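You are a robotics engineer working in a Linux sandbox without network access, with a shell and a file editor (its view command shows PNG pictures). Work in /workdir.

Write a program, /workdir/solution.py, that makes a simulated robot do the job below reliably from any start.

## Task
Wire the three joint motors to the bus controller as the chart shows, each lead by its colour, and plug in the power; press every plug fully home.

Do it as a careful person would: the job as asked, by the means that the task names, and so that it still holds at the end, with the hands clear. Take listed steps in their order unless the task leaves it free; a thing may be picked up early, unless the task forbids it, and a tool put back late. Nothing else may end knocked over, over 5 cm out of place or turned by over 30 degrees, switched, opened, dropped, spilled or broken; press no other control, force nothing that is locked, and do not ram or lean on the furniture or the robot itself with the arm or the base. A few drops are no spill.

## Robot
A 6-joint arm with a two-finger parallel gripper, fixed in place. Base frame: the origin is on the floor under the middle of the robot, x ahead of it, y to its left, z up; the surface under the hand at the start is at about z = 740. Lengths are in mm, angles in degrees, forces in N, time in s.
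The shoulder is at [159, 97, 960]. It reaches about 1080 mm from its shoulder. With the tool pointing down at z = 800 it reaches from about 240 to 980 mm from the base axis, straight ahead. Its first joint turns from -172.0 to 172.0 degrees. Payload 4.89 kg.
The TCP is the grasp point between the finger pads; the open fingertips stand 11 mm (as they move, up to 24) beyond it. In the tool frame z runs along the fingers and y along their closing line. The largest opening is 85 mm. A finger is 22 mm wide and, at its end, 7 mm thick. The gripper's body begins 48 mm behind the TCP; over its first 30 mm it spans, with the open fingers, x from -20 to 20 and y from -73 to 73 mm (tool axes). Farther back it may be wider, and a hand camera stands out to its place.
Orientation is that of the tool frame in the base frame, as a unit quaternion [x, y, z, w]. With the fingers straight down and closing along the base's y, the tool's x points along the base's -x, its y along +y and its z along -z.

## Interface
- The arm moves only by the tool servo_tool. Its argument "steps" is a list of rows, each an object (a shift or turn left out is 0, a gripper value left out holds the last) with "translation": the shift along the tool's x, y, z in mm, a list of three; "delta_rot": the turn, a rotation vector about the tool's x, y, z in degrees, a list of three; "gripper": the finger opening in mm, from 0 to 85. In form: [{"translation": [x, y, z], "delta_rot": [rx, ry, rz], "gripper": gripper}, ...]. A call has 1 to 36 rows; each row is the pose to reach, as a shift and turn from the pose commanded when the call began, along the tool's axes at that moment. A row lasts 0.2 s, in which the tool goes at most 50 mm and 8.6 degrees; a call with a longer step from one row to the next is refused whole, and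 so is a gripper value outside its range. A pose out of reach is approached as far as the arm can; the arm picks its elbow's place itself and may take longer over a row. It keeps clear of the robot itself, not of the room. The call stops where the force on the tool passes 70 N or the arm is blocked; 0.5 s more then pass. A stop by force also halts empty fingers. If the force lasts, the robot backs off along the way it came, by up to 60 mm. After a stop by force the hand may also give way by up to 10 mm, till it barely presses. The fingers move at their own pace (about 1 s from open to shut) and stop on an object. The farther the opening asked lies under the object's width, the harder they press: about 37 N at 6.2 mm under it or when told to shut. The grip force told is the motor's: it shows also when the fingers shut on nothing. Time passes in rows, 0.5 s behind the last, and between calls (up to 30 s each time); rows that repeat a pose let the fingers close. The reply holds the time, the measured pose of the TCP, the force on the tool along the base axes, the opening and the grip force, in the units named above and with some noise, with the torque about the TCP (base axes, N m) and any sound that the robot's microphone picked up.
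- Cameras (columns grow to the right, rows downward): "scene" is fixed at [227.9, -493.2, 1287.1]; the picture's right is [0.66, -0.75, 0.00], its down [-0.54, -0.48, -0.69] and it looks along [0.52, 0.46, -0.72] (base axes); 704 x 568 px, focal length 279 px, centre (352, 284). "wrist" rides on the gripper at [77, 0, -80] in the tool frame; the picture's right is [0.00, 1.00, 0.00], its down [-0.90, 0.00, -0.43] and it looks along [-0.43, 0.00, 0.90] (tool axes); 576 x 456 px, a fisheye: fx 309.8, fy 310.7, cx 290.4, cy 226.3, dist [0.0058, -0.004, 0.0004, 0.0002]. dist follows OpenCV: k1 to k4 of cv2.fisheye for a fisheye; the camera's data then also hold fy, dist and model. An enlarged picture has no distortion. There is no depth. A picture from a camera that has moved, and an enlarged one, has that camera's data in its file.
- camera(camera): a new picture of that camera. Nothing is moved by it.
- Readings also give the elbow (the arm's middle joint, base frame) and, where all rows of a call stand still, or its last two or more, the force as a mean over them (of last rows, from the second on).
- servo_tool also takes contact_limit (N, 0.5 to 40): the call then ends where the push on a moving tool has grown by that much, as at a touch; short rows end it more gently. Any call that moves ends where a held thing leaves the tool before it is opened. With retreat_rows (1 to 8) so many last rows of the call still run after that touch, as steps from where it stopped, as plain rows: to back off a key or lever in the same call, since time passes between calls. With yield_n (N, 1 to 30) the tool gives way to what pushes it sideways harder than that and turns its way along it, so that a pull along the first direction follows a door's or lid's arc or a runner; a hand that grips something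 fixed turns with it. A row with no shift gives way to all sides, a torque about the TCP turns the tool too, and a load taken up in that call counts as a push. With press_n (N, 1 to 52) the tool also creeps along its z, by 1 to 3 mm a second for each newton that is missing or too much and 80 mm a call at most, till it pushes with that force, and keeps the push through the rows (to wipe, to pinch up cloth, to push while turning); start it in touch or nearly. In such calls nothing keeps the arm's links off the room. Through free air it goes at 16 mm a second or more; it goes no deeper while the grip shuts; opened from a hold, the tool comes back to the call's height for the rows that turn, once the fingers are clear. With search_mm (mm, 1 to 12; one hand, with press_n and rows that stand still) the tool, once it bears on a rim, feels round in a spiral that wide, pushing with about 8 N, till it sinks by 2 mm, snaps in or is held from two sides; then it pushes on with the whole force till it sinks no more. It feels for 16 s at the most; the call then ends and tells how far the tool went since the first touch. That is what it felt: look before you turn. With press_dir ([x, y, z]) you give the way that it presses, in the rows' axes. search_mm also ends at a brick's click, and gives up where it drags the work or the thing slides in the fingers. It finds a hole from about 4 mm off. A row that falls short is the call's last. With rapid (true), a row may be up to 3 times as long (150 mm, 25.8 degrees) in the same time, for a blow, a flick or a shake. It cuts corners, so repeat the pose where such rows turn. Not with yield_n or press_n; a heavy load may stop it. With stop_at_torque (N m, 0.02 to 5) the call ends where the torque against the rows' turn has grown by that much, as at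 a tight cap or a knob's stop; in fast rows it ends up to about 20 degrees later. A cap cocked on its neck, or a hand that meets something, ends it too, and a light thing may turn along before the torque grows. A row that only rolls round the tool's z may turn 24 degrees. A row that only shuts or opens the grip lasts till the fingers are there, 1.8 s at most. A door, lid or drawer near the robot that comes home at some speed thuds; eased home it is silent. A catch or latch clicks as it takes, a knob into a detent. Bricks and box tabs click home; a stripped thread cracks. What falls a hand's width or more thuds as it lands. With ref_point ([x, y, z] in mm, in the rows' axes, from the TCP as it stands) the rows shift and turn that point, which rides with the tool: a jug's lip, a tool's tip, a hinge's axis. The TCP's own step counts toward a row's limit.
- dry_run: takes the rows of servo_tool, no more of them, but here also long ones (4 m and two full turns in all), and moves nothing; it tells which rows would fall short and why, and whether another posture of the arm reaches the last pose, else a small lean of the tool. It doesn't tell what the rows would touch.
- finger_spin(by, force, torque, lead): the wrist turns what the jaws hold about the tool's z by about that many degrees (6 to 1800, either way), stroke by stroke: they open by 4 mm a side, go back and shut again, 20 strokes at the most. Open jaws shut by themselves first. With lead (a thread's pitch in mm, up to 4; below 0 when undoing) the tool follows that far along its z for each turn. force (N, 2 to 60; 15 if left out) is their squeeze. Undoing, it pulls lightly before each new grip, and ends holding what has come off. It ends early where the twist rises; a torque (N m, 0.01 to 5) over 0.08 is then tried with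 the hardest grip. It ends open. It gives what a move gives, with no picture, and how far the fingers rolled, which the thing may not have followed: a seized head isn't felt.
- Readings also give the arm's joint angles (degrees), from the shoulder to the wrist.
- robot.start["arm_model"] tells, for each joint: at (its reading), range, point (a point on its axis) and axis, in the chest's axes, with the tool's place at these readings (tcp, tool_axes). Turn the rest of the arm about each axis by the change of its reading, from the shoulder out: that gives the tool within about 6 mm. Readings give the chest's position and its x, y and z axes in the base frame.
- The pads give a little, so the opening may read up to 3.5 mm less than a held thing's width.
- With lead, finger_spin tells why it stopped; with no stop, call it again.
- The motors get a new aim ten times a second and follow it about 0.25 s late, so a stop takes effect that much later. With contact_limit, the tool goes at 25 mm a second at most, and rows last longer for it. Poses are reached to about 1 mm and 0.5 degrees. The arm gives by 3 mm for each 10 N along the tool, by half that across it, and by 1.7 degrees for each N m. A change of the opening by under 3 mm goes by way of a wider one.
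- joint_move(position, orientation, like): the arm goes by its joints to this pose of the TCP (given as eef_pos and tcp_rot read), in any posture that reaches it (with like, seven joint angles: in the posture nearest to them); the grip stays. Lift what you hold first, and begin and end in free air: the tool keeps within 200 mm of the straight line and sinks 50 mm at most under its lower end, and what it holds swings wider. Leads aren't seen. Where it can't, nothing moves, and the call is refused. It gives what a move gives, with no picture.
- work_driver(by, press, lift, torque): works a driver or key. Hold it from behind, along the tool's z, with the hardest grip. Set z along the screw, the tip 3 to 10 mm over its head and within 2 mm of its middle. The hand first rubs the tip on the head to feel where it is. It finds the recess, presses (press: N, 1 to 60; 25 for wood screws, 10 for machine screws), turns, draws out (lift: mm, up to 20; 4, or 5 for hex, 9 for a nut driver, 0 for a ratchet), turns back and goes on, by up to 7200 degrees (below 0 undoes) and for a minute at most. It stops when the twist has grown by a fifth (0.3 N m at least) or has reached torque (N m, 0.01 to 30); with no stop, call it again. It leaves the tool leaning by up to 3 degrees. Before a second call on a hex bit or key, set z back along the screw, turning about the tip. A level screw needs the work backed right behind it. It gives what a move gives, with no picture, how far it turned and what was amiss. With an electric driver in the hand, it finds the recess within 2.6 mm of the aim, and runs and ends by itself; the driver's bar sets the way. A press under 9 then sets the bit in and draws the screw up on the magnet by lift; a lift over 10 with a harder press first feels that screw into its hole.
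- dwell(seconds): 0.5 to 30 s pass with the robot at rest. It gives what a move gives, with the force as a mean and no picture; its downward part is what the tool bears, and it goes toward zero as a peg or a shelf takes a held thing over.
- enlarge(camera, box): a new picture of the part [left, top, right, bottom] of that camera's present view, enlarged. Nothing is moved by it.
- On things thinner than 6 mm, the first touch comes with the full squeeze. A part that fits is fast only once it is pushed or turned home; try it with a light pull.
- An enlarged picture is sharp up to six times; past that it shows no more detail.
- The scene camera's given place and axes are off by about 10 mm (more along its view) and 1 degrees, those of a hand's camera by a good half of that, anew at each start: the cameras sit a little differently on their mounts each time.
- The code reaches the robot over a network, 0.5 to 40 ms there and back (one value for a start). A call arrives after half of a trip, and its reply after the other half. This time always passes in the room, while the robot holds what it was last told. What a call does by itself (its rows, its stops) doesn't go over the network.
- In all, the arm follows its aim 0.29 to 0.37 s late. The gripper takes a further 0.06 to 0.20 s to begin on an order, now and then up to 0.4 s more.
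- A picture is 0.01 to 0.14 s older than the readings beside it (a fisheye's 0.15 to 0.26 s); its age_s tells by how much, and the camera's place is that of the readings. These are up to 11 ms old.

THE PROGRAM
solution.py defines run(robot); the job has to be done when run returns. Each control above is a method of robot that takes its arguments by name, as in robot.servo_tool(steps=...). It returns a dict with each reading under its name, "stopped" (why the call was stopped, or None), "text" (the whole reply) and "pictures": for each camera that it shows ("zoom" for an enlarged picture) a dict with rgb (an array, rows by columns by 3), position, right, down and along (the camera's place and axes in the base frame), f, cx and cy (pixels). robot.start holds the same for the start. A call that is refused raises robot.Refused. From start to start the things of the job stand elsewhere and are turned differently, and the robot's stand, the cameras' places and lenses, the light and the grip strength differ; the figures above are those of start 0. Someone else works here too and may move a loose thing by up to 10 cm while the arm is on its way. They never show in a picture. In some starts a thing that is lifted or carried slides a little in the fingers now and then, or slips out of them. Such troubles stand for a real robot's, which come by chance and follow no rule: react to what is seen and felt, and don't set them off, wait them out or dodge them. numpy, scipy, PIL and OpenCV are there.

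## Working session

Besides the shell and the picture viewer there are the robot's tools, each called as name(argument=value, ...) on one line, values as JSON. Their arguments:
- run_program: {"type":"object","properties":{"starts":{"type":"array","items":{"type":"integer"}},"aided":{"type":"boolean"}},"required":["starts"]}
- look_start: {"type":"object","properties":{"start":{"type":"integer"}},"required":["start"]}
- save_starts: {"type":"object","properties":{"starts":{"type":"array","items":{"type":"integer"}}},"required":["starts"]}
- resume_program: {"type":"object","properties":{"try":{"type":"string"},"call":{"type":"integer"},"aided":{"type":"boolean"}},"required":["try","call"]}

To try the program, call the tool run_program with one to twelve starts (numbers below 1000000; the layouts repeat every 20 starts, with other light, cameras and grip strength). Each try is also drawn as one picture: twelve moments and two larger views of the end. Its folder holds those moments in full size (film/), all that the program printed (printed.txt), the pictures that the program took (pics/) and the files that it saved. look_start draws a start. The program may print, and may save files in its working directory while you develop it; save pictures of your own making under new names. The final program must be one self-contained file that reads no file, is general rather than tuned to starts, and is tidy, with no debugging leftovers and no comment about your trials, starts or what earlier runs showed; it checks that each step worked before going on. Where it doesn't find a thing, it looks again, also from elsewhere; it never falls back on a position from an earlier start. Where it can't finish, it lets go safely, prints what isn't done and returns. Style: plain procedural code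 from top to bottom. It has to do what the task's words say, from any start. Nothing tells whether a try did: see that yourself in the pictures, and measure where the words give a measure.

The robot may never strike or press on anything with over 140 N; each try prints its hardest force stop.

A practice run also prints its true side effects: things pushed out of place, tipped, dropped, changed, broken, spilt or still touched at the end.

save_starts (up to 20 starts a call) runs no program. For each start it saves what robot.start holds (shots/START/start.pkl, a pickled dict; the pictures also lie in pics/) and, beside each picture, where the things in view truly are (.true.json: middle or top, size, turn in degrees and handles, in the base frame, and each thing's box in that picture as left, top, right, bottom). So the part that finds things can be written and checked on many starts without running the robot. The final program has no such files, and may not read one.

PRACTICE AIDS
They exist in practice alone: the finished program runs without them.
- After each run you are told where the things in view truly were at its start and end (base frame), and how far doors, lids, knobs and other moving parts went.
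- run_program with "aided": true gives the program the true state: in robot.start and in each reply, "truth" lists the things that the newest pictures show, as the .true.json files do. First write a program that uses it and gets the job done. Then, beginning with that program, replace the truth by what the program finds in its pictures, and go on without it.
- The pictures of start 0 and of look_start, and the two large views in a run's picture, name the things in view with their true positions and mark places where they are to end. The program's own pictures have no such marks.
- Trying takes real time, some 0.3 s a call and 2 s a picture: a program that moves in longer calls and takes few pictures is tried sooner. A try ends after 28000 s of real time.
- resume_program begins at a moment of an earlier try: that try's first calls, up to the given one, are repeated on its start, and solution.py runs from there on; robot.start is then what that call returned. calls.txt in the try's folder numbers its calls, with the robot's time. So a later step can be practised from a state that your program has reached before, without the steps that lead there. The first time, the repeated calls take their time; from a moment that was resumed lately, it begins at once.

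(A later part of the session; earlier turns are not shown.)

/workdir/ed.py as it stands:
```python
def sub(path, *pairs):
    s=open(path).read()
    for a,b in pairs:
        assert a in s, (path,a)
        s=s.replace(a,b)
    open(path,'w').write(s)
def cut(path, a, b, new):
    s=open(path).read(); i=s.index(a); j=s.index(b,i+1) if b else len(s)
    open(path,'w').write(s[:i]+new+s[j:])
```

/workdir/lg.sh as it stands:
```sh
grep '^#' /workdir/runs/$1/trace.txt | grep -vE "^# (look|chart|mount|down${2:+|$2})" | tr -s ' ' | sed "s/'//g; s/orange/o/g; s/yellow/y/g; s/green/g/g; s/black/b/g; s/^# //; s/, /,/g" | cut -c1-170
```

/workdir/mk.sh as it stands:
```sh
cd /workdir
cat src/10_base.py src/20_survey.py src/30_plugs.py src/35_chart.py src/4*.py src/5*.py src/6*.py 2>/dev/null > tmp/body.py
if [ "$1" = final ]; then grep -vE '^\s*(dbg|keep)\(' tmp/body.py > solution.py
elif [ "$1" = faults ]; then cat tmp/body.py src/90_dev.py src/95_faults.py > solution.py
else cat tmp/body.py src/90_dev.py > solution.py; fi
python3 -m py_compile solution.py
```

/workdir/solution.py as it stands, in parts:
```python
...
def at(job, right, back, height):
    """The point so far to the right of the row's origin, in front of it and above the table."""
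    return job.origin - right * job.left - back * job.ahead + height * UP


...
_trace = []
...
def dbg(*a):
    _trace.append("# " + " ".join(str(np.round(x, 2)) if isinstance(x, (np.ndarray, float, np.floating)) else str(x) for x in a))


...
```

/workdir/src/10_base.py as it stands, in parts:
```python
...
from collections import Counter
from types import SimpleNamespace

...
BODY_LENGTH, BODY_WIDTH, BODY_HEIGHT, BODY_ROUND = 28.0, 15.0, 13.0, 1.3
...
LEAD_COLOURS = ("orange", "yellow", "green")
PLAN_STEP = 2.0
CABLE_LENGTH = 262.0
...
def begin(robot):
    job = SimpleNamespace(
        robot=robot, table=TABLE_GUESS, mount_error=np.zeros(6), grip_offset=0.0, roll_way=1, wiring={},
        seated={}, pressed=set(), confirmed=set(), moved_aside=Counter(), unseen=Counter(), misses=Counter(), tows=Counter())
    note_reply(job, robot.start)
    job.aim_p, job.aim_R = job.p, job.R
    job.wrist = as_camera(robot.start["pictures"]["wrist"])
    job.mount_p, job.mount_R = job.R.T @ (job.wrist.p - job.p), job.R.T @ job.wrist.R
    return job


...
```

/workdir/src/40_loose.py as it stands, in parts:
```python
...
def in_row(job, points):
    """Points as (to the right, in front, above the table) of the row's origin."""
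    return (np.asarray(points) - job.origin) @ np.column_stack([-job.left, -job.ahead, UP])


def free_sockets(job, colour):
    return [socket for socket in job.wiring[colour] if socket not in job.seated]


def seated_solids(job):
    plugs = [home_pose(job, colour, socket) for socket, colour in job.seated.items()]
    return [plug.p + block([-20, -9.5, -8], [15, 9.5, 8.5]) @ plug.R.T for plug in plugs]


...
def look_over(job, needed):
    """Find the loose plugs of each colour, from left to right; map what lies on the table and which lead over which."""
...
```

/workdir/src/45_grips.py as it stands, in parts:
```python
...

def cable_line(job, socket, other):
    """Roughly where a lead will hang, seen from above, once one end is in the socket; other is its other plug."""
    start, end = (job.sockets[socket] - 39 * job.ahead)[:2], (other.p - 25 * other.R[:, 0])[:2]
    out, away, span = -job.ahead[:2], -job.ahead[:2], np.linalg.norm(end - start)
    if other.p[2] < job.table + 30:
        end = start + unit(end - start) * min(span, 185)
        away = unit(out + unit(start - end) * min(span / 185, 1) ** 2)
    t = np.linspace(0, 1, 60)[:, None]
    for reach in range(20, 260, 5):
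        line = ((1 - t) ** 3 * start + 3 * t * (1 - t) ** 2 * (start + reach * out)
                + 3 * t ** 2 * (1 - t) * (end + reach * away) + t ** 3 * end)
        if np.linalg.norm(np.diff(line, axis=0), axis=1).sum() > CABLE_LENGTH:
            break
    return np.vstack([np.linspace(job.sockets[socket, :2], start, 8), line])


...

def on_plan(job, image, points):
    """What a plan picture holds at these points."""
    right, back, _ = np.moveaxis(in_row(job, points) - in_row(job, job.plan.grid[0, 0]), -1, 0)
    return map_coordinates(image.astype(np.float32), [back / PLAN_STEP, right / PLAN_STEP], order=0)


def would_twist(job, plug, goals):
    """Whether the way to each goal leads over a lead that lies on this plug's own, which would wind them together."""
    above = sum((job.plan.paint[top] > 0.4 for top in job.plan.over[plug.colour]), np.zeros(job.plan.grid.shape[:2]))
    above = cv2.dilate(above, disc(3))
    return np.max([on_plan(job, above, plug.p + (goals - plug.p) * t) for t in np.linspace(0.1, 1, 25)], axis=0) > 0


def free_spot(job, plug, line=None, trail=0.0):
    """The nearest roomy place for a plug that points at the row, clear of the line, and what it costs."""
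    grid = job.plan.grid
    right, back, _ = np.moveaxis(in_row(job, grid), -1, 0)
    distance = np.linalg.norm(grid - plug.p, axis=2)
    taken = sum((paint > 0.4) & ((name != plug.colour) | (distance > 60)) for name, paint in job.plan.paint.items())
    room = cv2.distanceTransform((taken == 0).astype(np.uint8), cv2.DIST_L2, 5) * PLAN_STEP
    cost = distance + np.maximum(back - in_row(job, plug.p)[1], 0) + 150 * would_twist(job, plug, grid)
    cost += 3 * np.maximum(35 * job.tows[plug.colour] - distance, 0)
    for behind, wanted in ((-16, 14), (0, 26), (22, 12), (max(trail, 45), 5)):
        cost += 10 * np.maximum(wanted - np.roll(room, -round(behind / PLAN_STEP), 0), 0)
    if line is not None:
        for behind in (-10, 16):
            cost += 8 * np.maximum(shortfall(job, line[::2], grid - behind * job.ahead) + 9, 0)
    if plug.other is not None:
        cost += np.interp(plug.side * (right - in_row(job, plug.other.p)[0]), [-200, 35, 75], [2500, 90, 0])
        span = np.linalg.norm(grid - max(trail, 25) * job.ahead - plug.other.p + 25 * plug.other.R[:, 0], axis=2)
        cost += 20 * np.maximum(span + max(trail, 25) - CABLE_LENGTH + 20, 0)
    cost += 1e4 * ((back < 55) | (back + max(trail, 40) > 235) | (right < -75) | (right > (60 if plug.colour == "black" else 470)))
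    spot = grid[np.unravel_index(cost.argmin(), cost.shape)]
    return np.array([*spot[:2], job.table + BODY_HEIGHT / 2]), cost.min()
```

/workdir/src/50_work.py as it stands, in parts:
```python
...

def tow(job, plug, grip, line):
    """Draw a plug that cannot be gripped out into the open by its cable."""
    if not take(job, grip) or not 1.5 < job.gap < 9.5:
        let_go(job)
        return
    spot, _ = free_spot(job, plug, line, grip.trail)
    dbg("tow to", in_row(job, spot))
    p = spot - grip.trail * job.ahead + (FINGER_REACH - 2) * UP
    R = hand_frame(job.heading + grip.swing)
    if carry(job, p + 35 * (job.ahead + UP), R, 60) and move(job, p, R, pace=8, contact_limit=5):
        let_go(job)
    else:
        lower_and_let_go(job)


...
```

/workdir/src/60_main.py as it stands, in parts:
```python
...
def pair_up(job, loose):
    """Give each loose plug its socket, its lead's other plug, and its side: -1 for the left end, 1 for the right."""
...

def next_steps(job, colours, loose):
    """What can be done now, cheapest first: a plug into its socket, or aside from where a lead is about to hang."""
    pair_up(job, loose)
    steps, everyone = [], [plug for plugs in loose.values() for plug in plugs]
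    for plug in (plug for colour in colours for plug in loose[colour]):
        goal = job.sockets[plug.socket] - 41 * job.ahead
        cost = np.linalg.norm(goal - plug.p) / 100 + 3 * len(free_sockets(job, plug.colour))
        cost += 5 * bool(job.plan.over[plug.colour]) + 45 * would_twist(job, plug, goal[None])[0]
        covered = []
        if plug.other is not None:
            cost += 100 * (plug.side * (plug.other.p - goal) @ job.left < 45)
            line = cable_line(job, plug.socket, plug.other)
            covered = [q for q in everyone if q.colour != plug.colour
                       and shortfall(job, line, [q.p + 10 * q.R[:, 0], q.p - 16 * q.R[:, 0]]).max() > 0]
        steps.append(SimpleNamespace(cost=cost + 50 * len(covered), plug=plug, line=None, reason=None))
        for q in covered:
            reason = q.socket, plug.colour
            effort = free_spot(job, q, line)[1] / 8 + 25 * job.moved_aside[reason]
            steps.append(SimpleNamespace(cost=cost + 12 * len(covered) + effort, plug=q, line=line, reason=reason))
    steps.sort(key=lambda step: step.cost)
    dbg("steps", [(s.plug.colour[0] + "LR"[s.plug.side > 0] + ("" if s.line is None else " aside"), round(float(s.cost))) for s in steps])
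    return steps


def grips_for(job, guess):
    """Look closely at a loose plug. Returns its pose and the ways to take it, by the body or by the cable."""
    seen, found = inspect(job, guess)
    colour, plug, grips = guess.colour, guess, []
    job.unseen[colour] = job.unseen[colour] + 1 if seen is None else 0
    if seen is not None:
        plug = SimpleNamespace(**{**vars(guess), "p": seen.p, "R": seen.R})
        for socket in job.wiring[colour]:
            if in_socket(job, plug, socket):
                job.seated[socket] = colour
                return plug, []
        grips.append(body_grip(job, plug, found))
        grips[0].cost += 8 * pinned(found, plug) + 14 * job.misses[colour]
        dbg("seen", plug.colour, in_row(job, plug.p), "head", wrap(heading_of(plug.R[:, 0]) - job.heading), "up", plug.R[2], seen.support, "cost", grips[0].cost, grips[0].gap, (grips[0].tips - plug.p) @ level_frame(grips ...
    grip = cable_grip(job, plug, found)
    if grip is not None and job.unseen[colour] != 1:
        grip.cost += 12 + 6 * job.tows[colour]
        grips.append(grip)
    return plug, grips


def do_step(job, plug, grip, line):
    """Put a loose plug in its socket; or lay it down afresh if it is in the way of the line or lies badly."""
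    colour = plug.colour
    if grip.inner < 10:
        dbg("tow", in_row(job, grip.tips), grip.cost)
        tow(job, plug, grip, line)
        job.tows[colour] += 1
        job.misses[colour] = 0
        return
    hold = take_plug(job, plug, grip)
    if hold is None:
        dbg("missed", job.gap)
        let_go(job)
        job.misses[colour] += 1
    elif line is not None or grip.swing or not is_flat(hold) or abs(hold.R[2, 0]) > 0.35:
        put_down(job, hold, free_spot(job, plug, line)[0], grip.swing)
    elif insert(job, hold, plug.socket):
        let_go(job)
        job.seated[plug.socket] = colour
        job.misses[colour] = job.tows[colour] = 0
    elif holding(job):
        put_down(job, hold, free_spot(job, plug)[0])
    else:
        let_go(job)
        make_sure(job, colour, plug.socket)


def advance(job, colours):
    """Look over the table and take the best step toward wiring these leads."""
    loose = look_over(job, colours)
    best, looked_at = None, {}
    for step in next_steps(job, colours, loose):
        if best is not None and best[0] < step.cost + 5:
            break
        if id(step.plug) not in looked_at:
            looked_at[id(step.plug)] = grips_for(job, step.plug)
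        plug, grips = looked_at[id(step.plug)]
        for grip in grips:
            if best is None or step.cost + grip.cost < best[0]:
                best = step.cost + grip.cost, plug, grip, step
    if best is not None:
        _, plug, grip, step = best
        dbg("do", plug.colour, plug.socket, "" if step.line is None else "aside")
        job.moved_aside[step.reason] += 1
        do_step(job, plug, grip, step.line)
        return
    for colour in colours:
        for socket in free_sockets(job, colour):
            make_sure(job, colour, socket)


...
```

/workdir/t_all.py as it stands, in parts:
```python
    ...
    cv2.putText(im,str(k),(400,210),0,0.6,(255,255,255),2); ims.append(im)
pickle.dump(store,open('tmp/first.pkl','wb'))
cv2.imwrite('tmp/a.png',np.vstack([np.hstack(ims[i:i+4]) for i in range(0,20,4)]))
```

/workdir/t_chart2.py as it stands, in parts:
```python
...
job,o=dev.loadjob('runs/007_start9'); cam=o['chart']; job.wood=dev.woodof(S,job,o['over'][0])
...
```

```bash
cd /workdir && rm -rf src_v2 && cp -r src src_v2 && cat > tmp/e.py <<'E'
from ed import *
cut('src/45_grips.py','def cable_line','def on_plan','''def loop_of(job, colour):
    """Roughly where a lead will hang, seen from above, once both its ends are in."""
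    first, last = job.sockets[job.wiring[colour], :2]
    t = np.linspace(0, 1, 40)[:, None]
    for reach in range(20, 260, 5):
        bow = first + (last - first) * t * t * (3 - 2 * t) - (39 + 3 * reach * t * (1 - t)) * job.ahead[:2]
        if np.linalg.norm(np.diff(bow, axis=0), axis=1).sum() > CABLE_LENGTH:
            break
    return np.vstack([np.linspace(first, bow[0], 5), bow, np.linspace(bow[-1], last, 5)])


def shade(job, colours):
    """A plan picture of how much too near these leads will hang for the fingers. Near the row they need more room."""
    for colour in set(colours) - set(job.shades):
        job.shades[colour] = np.full(job.plan.grid.shape[:2], -99.0)
        for point in loop_of(job, colour):
            need = np.interp((job.origin[:2] - point) @ job.ahead[:2], [30, 70], [36, 21])
            job.shades[colour] = np.maximum(job.shades[colour], need - np.linalg.norm(job.plan.grid[..., :2] - point, axis=2))
    return np.max([np.full(job.plan.grid.shape[:2], -99.0)] + [job.shades[colour] for colour in colours], axis=0)


def is_covered(job, plug, colours):
    return on_plan(job, shade(job, colours), plug.p + np.outer([10, -3, -16], plug.R[:, 0])).max() > 0


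''')
cut('src/45_grips.py','def free_spot',None,'''def free_spot(job, plug, before=(), trail=25.0):
    """The nearest roomy place for a plug that points at the row, clear of the leads wired before it, and its cost."""
    grid = job.plan.grid
    right, back, _ = np.moveaxis(in_row(job, grid), -1, 0)
    distance = np.linalg.norm(grid - plug.p, axis=2)
    taken = sum((paint > 0.4) & ((name != plug.colour) | (distance > 60)) for name, paint in job.plan.paint.items())
    room = cv2.distanceTransform((taken == 0).astype(np.uint8), cv2.DIST_L2, 5) * PLAN_STEP
    cost = distance + np.maximum(back - in_row(job, plug.p)[1], 0) + 150 * would_twist(job, plug, grid)
    cost += 3 * np.maximum(35 * job.tows[plug.colour] - distance, 0)
    for behind, wanted in ((-16, 14), (0, 26), (22, 12), (max(trail, 45), 5)):
        cost += 10 * np.maximum(wanted - np.roll(room, -round(behind / PLAN_STEP), 0), 0)
    for behind in (-10, 16):
        cost += 8 * np.maximum(np.roll(shade(job, [*wired(job), *before]), -round(behind / PLAN_STEP), 0) + 9, 0)
    if plug.other is not None:
        cost += np.interp(plug.side * (right - in_row(job, plug.other.p)[0]), [-200, 35, 75], [2500, 50, 0])
        span = np.linalg.norm(grid - trail * job.ahead - plug.other.p + 25 * plug.other.R[:, 0], axis=2)
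        cost += 20 * np.maximum(span + trail - CABLE_LENGTH + 20, 0)
    cost += 1e4 * ((back < 55) | (back + trail > 220) | (right < -75) | (right > (60 if plug.colour == "black" else 470)))
    spot = grid[np.unravel_index(cost.argmin(), cost.shape)]
    return np.array([*spot[:2], job.table + BODY_HEIGHT / 2]), cost.min()
''')
sub('src/40_loose.py',("def seated_solids",'''def wired(job):
    return [colour for colour in LEAD_COLOURS if not free_sockets(job, colour)]


def seated_solids'''))
sub('src/10_base.py',("roll_way=1, wiring={},","roll_way=1, wiring={}, shades={},"),("from types import","from itertools import permutations\nfrom types import"))
cut('src/60_main.py','def next_steps','def grips_for','''def first_end_cost(job, plug, before, places):
    """What it costs to plug this end in first. Its other end gets drawn along and should come to lie in the open."""
    if len(free_sockets(job, plug.colour)) < 2 or plug.other is None:
        return 0
    socket, other = in_row(job, job.sockets[plug.socket]), in_row(job, places[plug.other.socket])
    apart = plug.side * (socket[0] - other[0])
    rest = at(job, socket[0] - plug.side * np.clip(apart, 95, 180), 0.75 * other[1] + 15, 0)
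    near = [np.linalg.norm((p - rest)[:2]) for k, p in places.items()
            if not any(k in job.wiring[colour] for colour in (plug.colour, *before))]
    return (100 * (apart < 45) + min(2 * max(on_plan(job, shade(job, [*wired(job), *before]), rest[None])[0] + 8, 0), 45)
            + max(35 - min(near, default=35), 0) + np.linalg.norm(places[plug.socket] - job.sockets[plug.socket]) / 100)


def openings(job, order, loose, spots):
    """The steps that can begin wiring the leads one by one in this order, each with the cost of the whole."""
    places = {plug.socket: plug.p for plugs in loose.values() for plug in plugs}
    total, asides = 0, []
    for k, colour in enumerate(order):
        before, half_wired = order[:k], len(free_sockets(job, colour)) < len(job.wiring[colour])
        total += 25 * len(job.plan.over[colour] & set(order[k + 1:])) + 30 * k * half_wired
        for plug in (plug for plug in loose[colour] if is_covered(job, plug, before)):
            key = plug.socket, frozenset(before)
            if key not in spots:
                spots[key] = free_spot(job, plug, before)
            effort = 10 + spots[key][1] / 8 + 25 * half_wired + 12 * job.moved_aside[plug.socket]
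            total += min(effort, 70)
            if effort < 70:
                places[plug.socket] = spots[key][0]
                if is_covered(job, plug, order[:1]):
                    asides.append((plug, before, effort))
    ends = [[first_end_cost(job, plug, order[:k], places) for plug in loose[colour]] for k, colour in enumerate(order)]
    total += sum(min(costs, default=0) for costs in ends)
    steps = [SimpleNamespace(cost=total + effort / 20, plug=plug, before=before) for plug, before, effort in asides]
    for plug, cost in zip(loose[order[0]], ends[0]):
        cost += 45 * would_twist(job, plug, job.sockets[plug.socket][None] - 41 * job.ahead)[0] - min(ends[0])
        steps.append(SimpleNamespace(cost=total + cost + sum(75 - effort for *_, effort in asides), plug=plug, before=()))
    dbg("order", "".join(c[0] for c in order), round(float(total)), [(q.socket, in_row(job, places[q.socket])[:2].round().astype(int).tolist()) for c in order for q in loose[c] if places[q.socket] is not q.p], [np.round(e).astype(int).tolist() for e in ends])
    return steps


def next_steps(job, colours, loose):
    """What can be done now, cheapest first: a plug into its socket, or aside from the leads to be wired before it."""
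    pair_up(job, loose)
    spots, last = {}, () if "black" in colours else ("black",)
    steps = [step for order in permutations(colours) for step in openings(job, order + last, loose, spots)]
    steps.sort(key=lambda step: step.cost)
    dbg("steps", [(s.plug.colour[0] + "LR"[s.plug.side > 0] + (" aside" if s.before else ""), round(float(s.cost))) for s in steps[:5]])
    return steps


''')
s=open('src/60_main.py').read()
s=s.replace("def do_step(job, plug, grip, line)","def do_step(job, plug, grip, before)").replace("if it is in the way of the line or lies badly","if it lies badly or other leads are to be wired before it").replace("tow(job, plug, grip, line)","tow(job, plug, grip, before)").replace("elif line is not None or","elif before or").replace("free_spot(job, plug, line)","free_spot(job, plug, before)")
s=s.replace('''"" if step.line is None else "aside")
        job.moved_aside[step.reason] += 1
        do_step(job, plug, grip, step.line)''','''"aside" if step.before else "")
        job.moved_aside[plug.socket] += bool(step.before)
        do_step(job, plug, grip, step.before)''')
open('src/60_main.py','w').write(s)
sub('src/50_work.py',("def tow(job, plug, grip, line)","def tow(job, plug, grip, before)"),("free_spot(job, plug, line, grip.trail)","free_spot(job, plug, before, grip.trail)"))
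sub('lg.sh',("(look|","(order|look|"))
E
PYTHONPATH=. python3 tmp/e.py; sh mk.sh; cat > t_plan.py <<'E'
import solution as S, dev, numpy as np, cv2, pickle, sys, time
from solution import *
store=pickle.load(open('tmp/first.pkl','rb'))
N=int(sys.argv[1]) if len(sys.argv)>1 else 2
for k in (map(int,sys.argv[2:]) if len(sys.argv)>2 else range(20)):
    j,l=store[k]; dev.unz(l,set()); job=SimpleNamespace(**j); job.seated={}; job.shades={}; job.moved_aside=Counter(); job.tows=Counter()
    cams=list(l[2]); it=iter(cams+cams[-1:]*5)
    S.place_camera=lambda *a,**k:None; S.look=lambda job:next(it)
    S._trace.clear(); loose=look_over(job,LEAD_COLOURS); t=time.time()
    steps=next_steps(job,list(LEAD_COLOURS),loose)
    orders=sorted([t[8:] for t in S._trace if t.startswith('# order')],key=lambda t:int(t.split()[1]))
    print(k,''.join(f"{t[0]}/{c[0]} " for c,v in job.plan.over.items() for t in v),' | '.join(orders[:N]).replace(', ',',').replace(',[0]]',']').replace('b ',' '))
E
python3 t_plan.py
```

```text
0 b/y y/g  ygo 29 [] [[1,2],[1,1],[38,2]] | yog 45 [(3,[154,56])] [[1,2],[38,2],[1,1]]
1 y/o  yog 23 [(4,[170,56])] [[2,1],[1,1],[2,146]] | ygo 24 [(4,[176,56])] [[6,1],[2,114],[1,1]]
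2  yog 5 [] [[1,1],[46,2],[2,146]] | ygo 5 [] [[1,1],[2,114],[46,2]]
3 b/o  yog 31 [] [[1,2],[137,2],[2,28]] | ygo 31 [] [[1,2],[2,28],[140,2]]
4 y/g  yog 35 [(4,[140,56]),(3,[154,56])] [[1,2],[22,1],[1,1]] | ygo 35 [(3,[194,66]),(4,[174,58])] [[1,2],[1,15],[1,1]]
5 y/o  gyo 23 [(4,[58,64])] [[1,1],[101,2],[130,2]] | yog 50 [(4,[136,64]),(3,[148,60]),(6,[276,56])] [[101,2],[23,1],[1,1]]
6  yog 16 [(4,[72,96])] [[1,1],[37,2],[2,146]] | ygo 16 [(4,[72,96])] [[1,1],[2,107],[37,2]]
7 b/o  yog 30 [] [[1,1],[134,2],[2,127]] | ygo 30 [] [[1,1],[2,113],[134,2]]
8  oyg 17 [(2,[138,66])] [[8,1],[1,1],[2,128]] | yog 19 [(4,[72,92])] [[1,1],[35,2],[2,128]]
9 o/y  ygo 49 [(4,[80,108])] [[115,2],[1,1],[44,2]] | gyo 61 [(5,[116,106]),(4,[80,108])] [[1,1],[106,2],[44,2]]
10 y/o  yog 39 [(4,[146,56]),(3,[246,124])] [[101,2],[1,1],[2,39]] | ygo 39 [(3,[182,84]),(4,[174,58])] [[114,2],[1,15],[1,1]]
11 b/o  oyg 45 [(0,[-22,56])] [[102,2],[2,31],[2,147]] | yog 45 [(0,[-22,56])] [[2,1],[147,2],[2,147]]
12  oyg 17 [(2,[138,66])] [[9,1],[1,1],[2,147]] | yog 20 [(4,[70,88])] [[1,1],[33,2],[2,147]]
13  oyg 4 [] [[1,1],[1,1],[2,107]] | yog 22 [(4,[76,106])] [[1,1],[43,2],[2,107]]
14 b/o  yog 31 [] [[102,2],[132,2],[2,146]] | ygo 31 [] [[102,2],[2,123],[133,2]]
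15  oyg 17 [(2,[138,66])] [[4,2],[1,1],[2,146]] | yog 17 [(4,[74,100])] [[1,1],[40,2],[2,146]]
16 y/o o/y  oyg 44 [(2,[146,56])] [[1,1],[1,1],[2,146]] | yog 44 [(4,[70,88])] [[1,1],[33,2],[2,146]]
17  oyg 18 [(2,[160,148])] [[1,2],[2,35],[2,146]] | yog 19 [(4,[84,124])] [[2,1],[46,2],[2,146]]
18  oyg 19 [(2,[142,64])] [[1,2],[1,1],[2,146]] | yog 20 [(4,[80,116])] [[1,1],[46,2],[2,146]]
19  oyg 3 [] [[1,1],[1,1],[2,146]] | yog 23 [(4,[64,78])] [[1,1],[129,2],[2,146]]
```

```bash
cd /workdir && ls && wc -l src/* && cat mk.sh && free -m
```

```text
__pycache__
cal0.py
cal1.py
cal2.py
dev.py
dev_collect.py
dev_x.py
ed.py
explore1.py
explore2.py
explore3.py
explore4.py
lg.sh
lib.py
mk.sh
mont.py
pics
runs
shots
show.py
solution.py
src
src_v2
start0
t_all.py
t_chart.py
t_chart2.py
t_dims.py
t_fit.py
t_hold.py
t_hold2.py
t_hold3.py
t_lay.py
t_loop.py
t_loose.py
t_moves.py
t_plan.py
t_sock.py
tmp
  233 src/10_base.py
  167 src/20_survey.py
  140 src/30_plugs.py
   62 src/35_chart.py
  165 src/40_loose.py
  154 src/45_grips.py
  208 src/50_work.py
  178 src/60_main.py
   94 src/90_dev.py
   57 src/95_faults.py
 1458 total
cd /workdir
cat src/10_base.py src/20_survey.py src/30_plugs.py src/35_chart.py src/4*.py src/5*.py src/6*.py 2>/dev/null > tmp/body.py
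if [ "$1" = final ]; then grep -vE '^\s*(dbg|keep)\(' tmp/body.py > solution.py
elif [ "$1" = faults ]; then cat tmp/body.py src/90_dev.py src/95_faults.py > solution.py
else cat tmp/body.py src/90_dev.py > solution.py; fi
python3 -m py_compile solution.py
               total        used        free      shared  buff/cache   available
Mem:            3987         357        3459          13         404        3629
Swap:              0           0           0
```

```bash
cd /workdir && cat src/10_base.py src/2*.py
```

```text
"""Wire the joint motors to the bus controller as the chart shows, then plug in the power.

Lengths are in mm, angles in degrees, forces in N. The frame of a plug or a socket has
x along the way it goes in, y to the left and z up.
"""
from collections import Counter
from itertools import permutations
from types import SimpleNamespace

import cv2
import numpy as np
from scipy.ndimage import map_coordinates
from scipy.optimize import least_squares
from scipy.spatial.transform import Rotation

UP = np.array([0.0, 0.0, 1.0])
TABLE_GUESS = 740.0
BOX_HEIGHT = 57.0
SOCKET_HEIGHT = 42.0
SOCKET_COUNT = 8
BODY_LENGTH, BODY_WIDTH, BODY_HEIGHT, BODY_ROUND = 28.0, 15.0, 13.0, 1.3
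BOOT = [4.2, 2.65, 11.0]
NOSE_LENGTH, BARREL_LENGTH = 13.0, 10.0
NOSE = [5.9, 3.8, 1.7]
BARREL = [2.5, 1.8, 1.2]
FINGER_WIDTH = 22.0
FINGER_REACH = 24.0
LEAD_COLOURS = ("orange", "yellow", "green")
PLAN_STEP = 2.0
CABLE_LENGTH = 262.0
CARRY_HEIGHT = 64.0


class GiveUp(Exception):
    """The job cannot go on."""


# ---------------------------------------------------------------- geometry

def unit(v):
    return np.asarray(v, float) / np.linalg.norm(v)


def turn(vector_deg):
    return Rotation.from_rotvec(vector_deg, degrees=True).as_matrix()


def turn_of(matrix):
    return Rotation.from_matrix(matrix).as_rotvec(degrees=True)


def level_frame(heading):
    return turn([0, 0, heading])


def heading_of(v):
    return float(np.degrees(np.arctan2(v[1], v[0])))


def wrap(angle):
    return (angle + 180) % 360 - 180


def hand_frame(heading, pitch=0.0):
    """Fingers down and the camera behind them; a positive pitch swings the fingers ahead."""
    return level_frame(heading) @ turn([0, 180 - pitch, 0])


def project(cam, points):
    q = (np.asarray(points, float) - cam.p) @ cam.R
    r = np.hypot(q[..., 0], q[..., 1]) + 1e-9
    if cam.dist is None:
        scale = 1 / np.maximum(q[..., 2], 1e-3)
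    else:
        angle = np.arctan2(r, q[..., 2])
        scale = angle * np.polyval([*cam.dist[::-1], 1], angle ** 2) / r
    return q[..., :2] * scale[..., None] * cam.f + cam.centre


def ray(cam, pixel):
    xy = (np.asarray(pixel, float) - cam.centre) / cam.f
    if cam.dist is None:
        return cam.R @ unit([*xy, 1])
    bent = angle = np.linalg.norm(xy) + 1e-9
    for _ in range(4):
        angle = bent / np.polyval([*cam.dist[::-1], 1], angle ** 2)
    return cam.R @ [*(xy * np.sin(angle) / bent), np.cos(angle)]


def on_level(cam, pixel, z):
    d = ray(cam, pixel)
    return cam.p + d * (z - cam.p[2]) / min(d[2], -1e-3)


def plane_grid(middle, right, down, width, height, step):
    """Points of a flat patch, laid out as the pixels of a picture."""
    x = np.arange(-round(width / 2 / step), round(width / 2 / step) + 1) * step
    y = np.arange(-round(height / 2 / step), round(height / 2 / step) + 1) * step
    return middle + x[None, :, None] * right + y[:, None, None] * down


def resample(cam, image, grid):
    uv = np.vstack([project(cam, band).astype(np.float32) for band in np.array_split(grid, 8)])
    return cv2.remap(image, uv, None, cv2.INTER_LINEAR)


def disc(diameter):
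    return cv2.getStructuringElement(cv2.MORPH_ELLIPSE, (int(diameter) | 1,) * 2)


def blobs(mask, least):
    """The connected parts of a mask that have at least so many pixels, largest first."""
    n, labels, stats, _ = cv2.connectedComponentsWithStats(mask.astype(np.uint8))
    order = sorted(range(1, n), key=lambda k: -stats[k, cv2.CC_STAT_AREA])
    return [labels == k for k in order if stats[k, cv2.CC_STAT_AREA] >= least]


# ---------------------------------------------------------------- arm and hand camera

def begin(robot):
    job = SimpleNamespace(
        robot=robot, table=TABLE_GUESS, mount_error=np.zeros(6), grip_offset=0.0, roll_way=1, wiring={}, shades={},
        seated={}, pressed=set(), confirmed=set(), moved_aside=Counter(), unseen=Counter(), misses=Counter(), tows=Counter())
    note_reply(job, robot.start)
    job.aim_p, job.aim_R = job.p, job.R
    job.wrist = as_camera(robot.start["pictures"]["wrist"])
    job.mount_p, job.mount_R = job.R.T @ (job.wrist.p - job.p), job.R.T @ job.wrist.R
    return job


def note_reply(job, reply):
    job.reply = reply
    job.p = np.array(reply["eef_pos"], float)
    job.R = Rotation.from_quat(reply["tcp_rot"]).as_matrix()
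    job.gap = reply["finger_gap"]
    job.force = np.array(reply.get("mean force", reply["wrist_force"]), float)


def aim_after_stop(job, poses):
    """After a touch the commanded pose stays on the way, level with the tool; else it is the tool's own."""
    way = poses[-1][0] - job.aim_p
    if "commanded pose now lies" in job.reply["text"] and np.linalg.norm(way) > 0.1:
        return job.aim_p + unit(way) * ((job.p - job.aim_p) @ unit(way)), poses[-1][1]
    return job.p, job.R


def send(job, poses, gap=None, **options):
    """Run a list of base-frame poses as rows. Returns False if the arm was stopped or fell short."""
    for first in range(0, len(poses), 36):
        part = poses[first:first + 36]
        rows = [{"translation": (job.aim_R.T @ (p - job.aim_p)).tolist(),
                 "delta_rot": turn_of(job.aim_R.T @ R).tolist()} for p, R in part]
        if gap is not None:
            rows[0]["gripper"] = float(gap)
        note_reply(job, job.robot.servo_tool(steps=rows, **options))
        if job.reply["stopped"] or "out of reach" in job.reply["text"] or np.linalg.norm(job.p - part[-1][0]) > 15:
            job.aim_p, job.aim_R = aim_after_stop(job, part)
            return False
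        job.aim_p, job.aim_R = part[-1]
    return True


def move(job, p, R=None, via=(), gap=None, pace=45.0, rest=0, **options):
    """Go to a pose in straight, eased legs; pace is the longest row, rest a number of still rows."""
    R = job.aim_R if R is None else R
    poses, p0, R0 = [], job.aim_p, job.aim_R
    for p1, R1 in [*via, (np.asarray(p, float), R)]:
        spin = turn_of(R0.T @ R1)
        n = int(np.ceil(1.5 * max(np.linalg.norm(p1 - p0) / pace, np.linalg.norm(spin) / 8.4, 0.1)))
        for t in np.arange(1, n + 1) / n:
            t = t * t * (3 - 2 * t)
            poses.append((p0 + (p1 - p0) * t, R0 @ turn(spin * t)))
        p0, R0 = p1, R1
    return send(job, poses + poses[-1:] * rest, gap, **options)


def creep(job, p, R, steps):
    """Go the last bit in short steps, learning on the way how far the arm stands from its aim."""
    start = job.aim_p
    for k in range(1, steps + 1):
        if not move(job, start + (p - start) * k / steps, R, pace=4, contact_limit=6):
            return False
        job.aim_p = job.aim_p + 0.4 * (job.p - job.aim_p)
        job.aim_R = job.aim_R @ turn(0.4 * turn_of(job.aim_R.T @ job.R))
    return True


def set_fingers(job, gap):
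    send(job, [(job.aim_p, job.aim_R)], gap)


def as_camera(picture):
    fisheye = picture.get("model") == "fisheye"
    return SimpleNamespace(
        rgb=np.ascontiguousarray(picture["rgb"]), p=np.array(picture["position"], float),
        R=np.column_stack([picture["right"], picture["down"], picture["along"]]),
        f=np.array([picture["f"], picture["fy"] if fisheye else picture["f"]]),
        centre=np.array([picture["cx"], picture["cy"]]) - 0.5,
        dist=np.array(picture["dist"]) if fisheye else None)


def corrected(cam, error):
    return SimpleNamespace(**{**vars(cam), "p": cam.p + cam.R @ error[:3], "R": cam.R @ turn(error[3:])})


def hand_view(job, picture):
    cam = corrected(as_camera(picture), job.mount_error)
    cam.hand_p, cam.hand_R = job.p, job.R
    return cam


def look(job):
    return hand_view(job, job.robot.camera(camera="wrist")["pictures"]["wrist"])


def look_closely(job, point, radius):
    """An enlarged picture of what lies within the radius round a point."""
    wrist = SimpleNamespace(**{**vars(job.wrist), "p": job.p + job.R @ job.mount_p, "R": job.R @ job.mount_R})
    wrist = corrected(wrist, job.mount_error)
    half = radius * wrist.f[0] / np.linalg.norm(point - wrist.p)
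    size = np.array(wrist.rgb.shape[1::-1])
    middle = np.clip(project(wrist, point), half, size - half)
    box = [int(v) for v in (*(middle - half), *(middle + half))]
    return hand_view(job, job.robot.enlarge(camera="wrist", box=box)["pictures"]["zoom"])


def camera_offset(job):
    return job.mount_p + job.mount_R @ job.mount_error[:3]


def place_camera(job, where, R, **options):
    move(job, where - R @ camera_offset(job), R, rest=3, **options)


# ---------------------------------------------------------------- the row of boxes and its sockets

def blue_mask(rgb):
    r, g, b = cv2.split(cv2.GaussianBlur(rgb, (0, 0), 0.8).astype(np.float32))
    mask = (b > 1.45 * r + 4) & (b > 1.2 * g)
    return cv2.morphologyEx(mask.astype(np.uint8), cv2.MORPH_CLOSE, disc(7))


def spot_controller(job, cam):
    """Roughly where the blue box stands, or None."""
    for blob in blobs(blue_mask(cam.rgb), 25):
        pixel = np.argwhere(blob).mean(0)[::-1]
        where = on_level(cam, pixel, job.table + 0.7 * BOX_HEIGHT)
        area = blob.sum() * (np.linalg.norm(where - cam.p) / cam.f[0]) ** 2
        if 500 < area < 14000 and 250 < np.hypot(*where[:2]) < 1050:
            return where
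    return None


def find_controller(job):
    where = spot_controller(job, job.wrist)
    home = job.aim_p
    for swing in (0, -35, 35, -70, 70, -105, 105):
        if where is not None:
            return where
        heading = float(np.clip(heading_of(home) + swing, -130, 130))
        move(job, level_frame(heading) @ [480, 0, job.table + 350], hand_frame(heading), gap=85, rest=2)
        where = spot_controller(job, look(job))
    if where is None:
        raise GiveUp("the controller is not to be seen")
    return where


def measure_row(job, cam, near):
    """The middle of the controller's top and the heading of the row, from a view above it."""
    top = np.array([*near[:2], job.table + BOX_HEIGHT])
    grid = plane_grid(top, np.array([1, 0, 0]), np.array([0, 1, 0]), 220, 220, 0.5)
    parts = blobs(resample(cam, blue_mask(cam.rgb), grid), 4000)
    if not parts:
        return None
    top[:2], (width, depth), angle = cv2.minAreaRect(grid[parts[0]][:, :2].astype(np.float32))
    across = angle + 90 * (width > depth)
    return top, wrap(across + 180 * (abs(wrap(across - heading_of(top))) > 90))


def find_row(job):
    """Set the row's frame: its origin lies on the table under the middle of the controller's front."""
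    where = find_controller(job)
    heading = heading_of(where)
    for back, height in ((50, 320), (20, 250)):
        ahead = level_frame(heading)[:, 0]
        place_camera(job, np.array([*where[:2], job.table + height]) - back * ahead, hand_frame(heading, -8), gap=85)
        found = measure_row(job, look(job), where)
        if found is None:
            raise GiveUp("the controller cannot be measured")
        where, heading = found
    job.heading = heading
    job.ahead, job.left = level_frame(heading).T[:2]
    job.origin = np.array([*where[:2], job.table]) - 34 * job.ahead


def at(job, right, back, height):
    """The point so far to the right of the row's origin, in front of it and above the table."""
    return job.origin - right * job.left - back * job.ahead + height * UP


def rim_scores(cam, middle, left, width, height, is_round, step):
    """How much each point of an upright patch looks like the middle of a socket's bright rim."""
    x, y, _ = plane_grid(np.zeros(3), np.array([1, 0, 0]), np.array([0, 1, 0]), 20, 15, step).transpose(2, 0, 1)
    off = np.hypot(x, y) - 3.55 if is_round else np.maximum(abs(x) - 6.8, abs(y) - 4.9)
    rim = np.exp(-(off / 0.6) ** 2).astype(np.float32)
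    grid = plane_grid(middle, -left, -UP, width + 20, height + 15, step)
    red = cv2.GaussianBlur(resample(cam, cam.rgb[..., 0].astype(np.float32), grid), (0, 0), 0.15 / step)
    ridges = np.sqrt(cv2.morphologyEx(red, cv2.MORPH_TOPHAT, disc(2.4 / step)) + 4)
    scores = cv2.matchTemplate(ridges, rim, cv2.TM_CCOEFF_NORMED)
    return scores, grid[rim.shape[0] // 2:, rim.shape[1] // 2:][:scores.shape[0], :scores.shape[1]]


def match_rim(cam, guess, left, is_round, reach):
    """The pixel at the middle of the rim near the guess, or None."""
    sight = unit(guess - cam.p)
    scores, grid = max((rim_scores(cam, guess + depth * sight, left, 2 * reach, 2 * reach, is_round, 0.2)
                        for depth in ((-8, 0, 8) if reach > 5 else (0,))), key=lambda tried: tried[0].max())
    y, x = np.unravel_index(scores.argmax(), scores.shape)
    if scores[y, x] < 0.72 or not (0 < y < scores.shape[0] - 1 and 0 < x < scores.shape[1] - 1):
        return None
    dx, dy = (0.5 * (a - c) / (a - 2 * b + c) for a, b, c in (scores[y, x - 1:x + 2], scores[y - 1:y + 2, x]))
    return project(cam, grid[y, x] - 0.2 * (dx * left + dy * UP))


def first_sockets(job, views):
    """Rough places of the sockets from left to right: the round one, then the square ones."""
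    def rims_on_plane(back):
        found = []
        for cam in views:
            middle = at(job, (job.origin - cam.p) @ job.left, back, SOCKET_HEIGHT)
            scores, grid = rim_scores(cam, middle, job.left, 190, 34, False, 0.25)
            peaks = (scores == cv2.dilate(scores, np.ones((61, 61), np.uint8))) & (scores > 0.66)
            found += zip(scores[peaks], grid[peaks])
        return found

    best = max((rims_on_plane(back) for back in range(-16, 17, 4)), key=lambda found: sum(s - 0.6 for s, _ in found))
    hits = sorted((p for _, p in best), key=lambda p: -p @ job.left)
    breaks = np.flatnonzero(np.diff([-p @ job.left for p in hits]) > 14) + 1
    if len(breaks) != SOCKET_COUNT - 2:
        return None
    squares = [group.mean(0) for group in np.split(np.array(hits), breaks)]
    return np.array([squares[0] + 42 * job.left, *squares])


def adjust(job, views, points):
    """Fit the sockets' places and the error of the camera's mount to all views at once."""
    error = np.zeros(6)
    for reach in (14, 5, 2):
        seen = []
        for i, view in enumerate(views):
            cam = corrected(view, error)
            for k, point in enumerate(points):
                if np.linalg.norm(point - cam.p) < 260 and unit(point - cam.p) @ job.ahead > 0.4:
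                    pixel = match_rim(cam, point, job.left, k == 0, reach)
                    if pixel is not None:
                        seen.append((i, k, pixel))

        def misfit(x):
            cams, spots = [corrected(view, x[:6]) for view in views], x[6:].reshape(-1, 3)
            misses = [(project(cams[i], spots[k]) - pixel) * 0.4 for i, k, pixel in seen]
            skew = np.cross(spots[0::2] - spots[1::2], unit(spots[0] - spots[-1]))
            return np.concatenate([*misses, skew.ravel(), x[:3] / 60, x[3:6] / 6, (spots - points).ravel() / 100])

        fit = least_squares(misfit, np.r_[error, points.ravel()], loss="soft_l1", f_scale=0.15)
        error, points = fit.x[:6], fit.x[6:].reshape(-1, 3)
    sightings = np.bincount([k for _, k, _ in seen], minlength=len(points))
    if len(seen) < 26 or sightings.min() < 2 or np.median(abs(fit.fun[:2 * len(seen)])) > 0.15:
        return None
    return error, points


def survey_sockets(job):
    """Find the sockets and calibrate the hand camera on them."""
    # Each view: where it aims along the row, its swing, the hand's pitch, the camera's range and height.
    square_on = [(right, 0, 35, 125, 95) for right in (0, 115, 215, 315)]
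    slanted = [(315, 35, 30, 120, 105), (260, -35, 5, 100, 150), (165, 0, -10, 80, 165),
               (60, 35, 5, 100, 150), (0, -35, 30, 120, 105)]
    for shift in (0, 20, -20):
        views = []
        for right, swing, pitch, distance, height in square_on + slanted:
            back = level_frame(job.heading + swing)[:, 0] * distance
            place_camera(job, at(job, right + shift, 0, height) - back, hand_frame(job.heading + swing, pitch))
            views.append(look(job))
        keep("survey", views)
        points = first_sockets(job, views[:len(square_on)])
        found = None if points is None else adjust(job, views, points)
        if found is not None:
            break
    else:
        raise GiveUp("the sockets cannot be made out")
    job.mount_error, points = found
    job.table = points[:, 2].mean() - SOCKET_HEIGHT
    job.heading = heading_of(points[0] - points[-1]) - 90
    job.ahead, job.left = level_frame(job.heading).T[:2]
    job.origin = np.array([*points[:2, :2].mean(0), job.table])
    job.sockets = points
    cam = corrected(views[len(square_on) + 2], job.mount_error)
    bare = plane_grid(at(job, 165, 70, 0), -job.left, -job.ahead, 240, 100, 2)
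    job.wood = np.median(resample(cam, cam.rgb, bare).reshape(-1, 3), axis=0)
```

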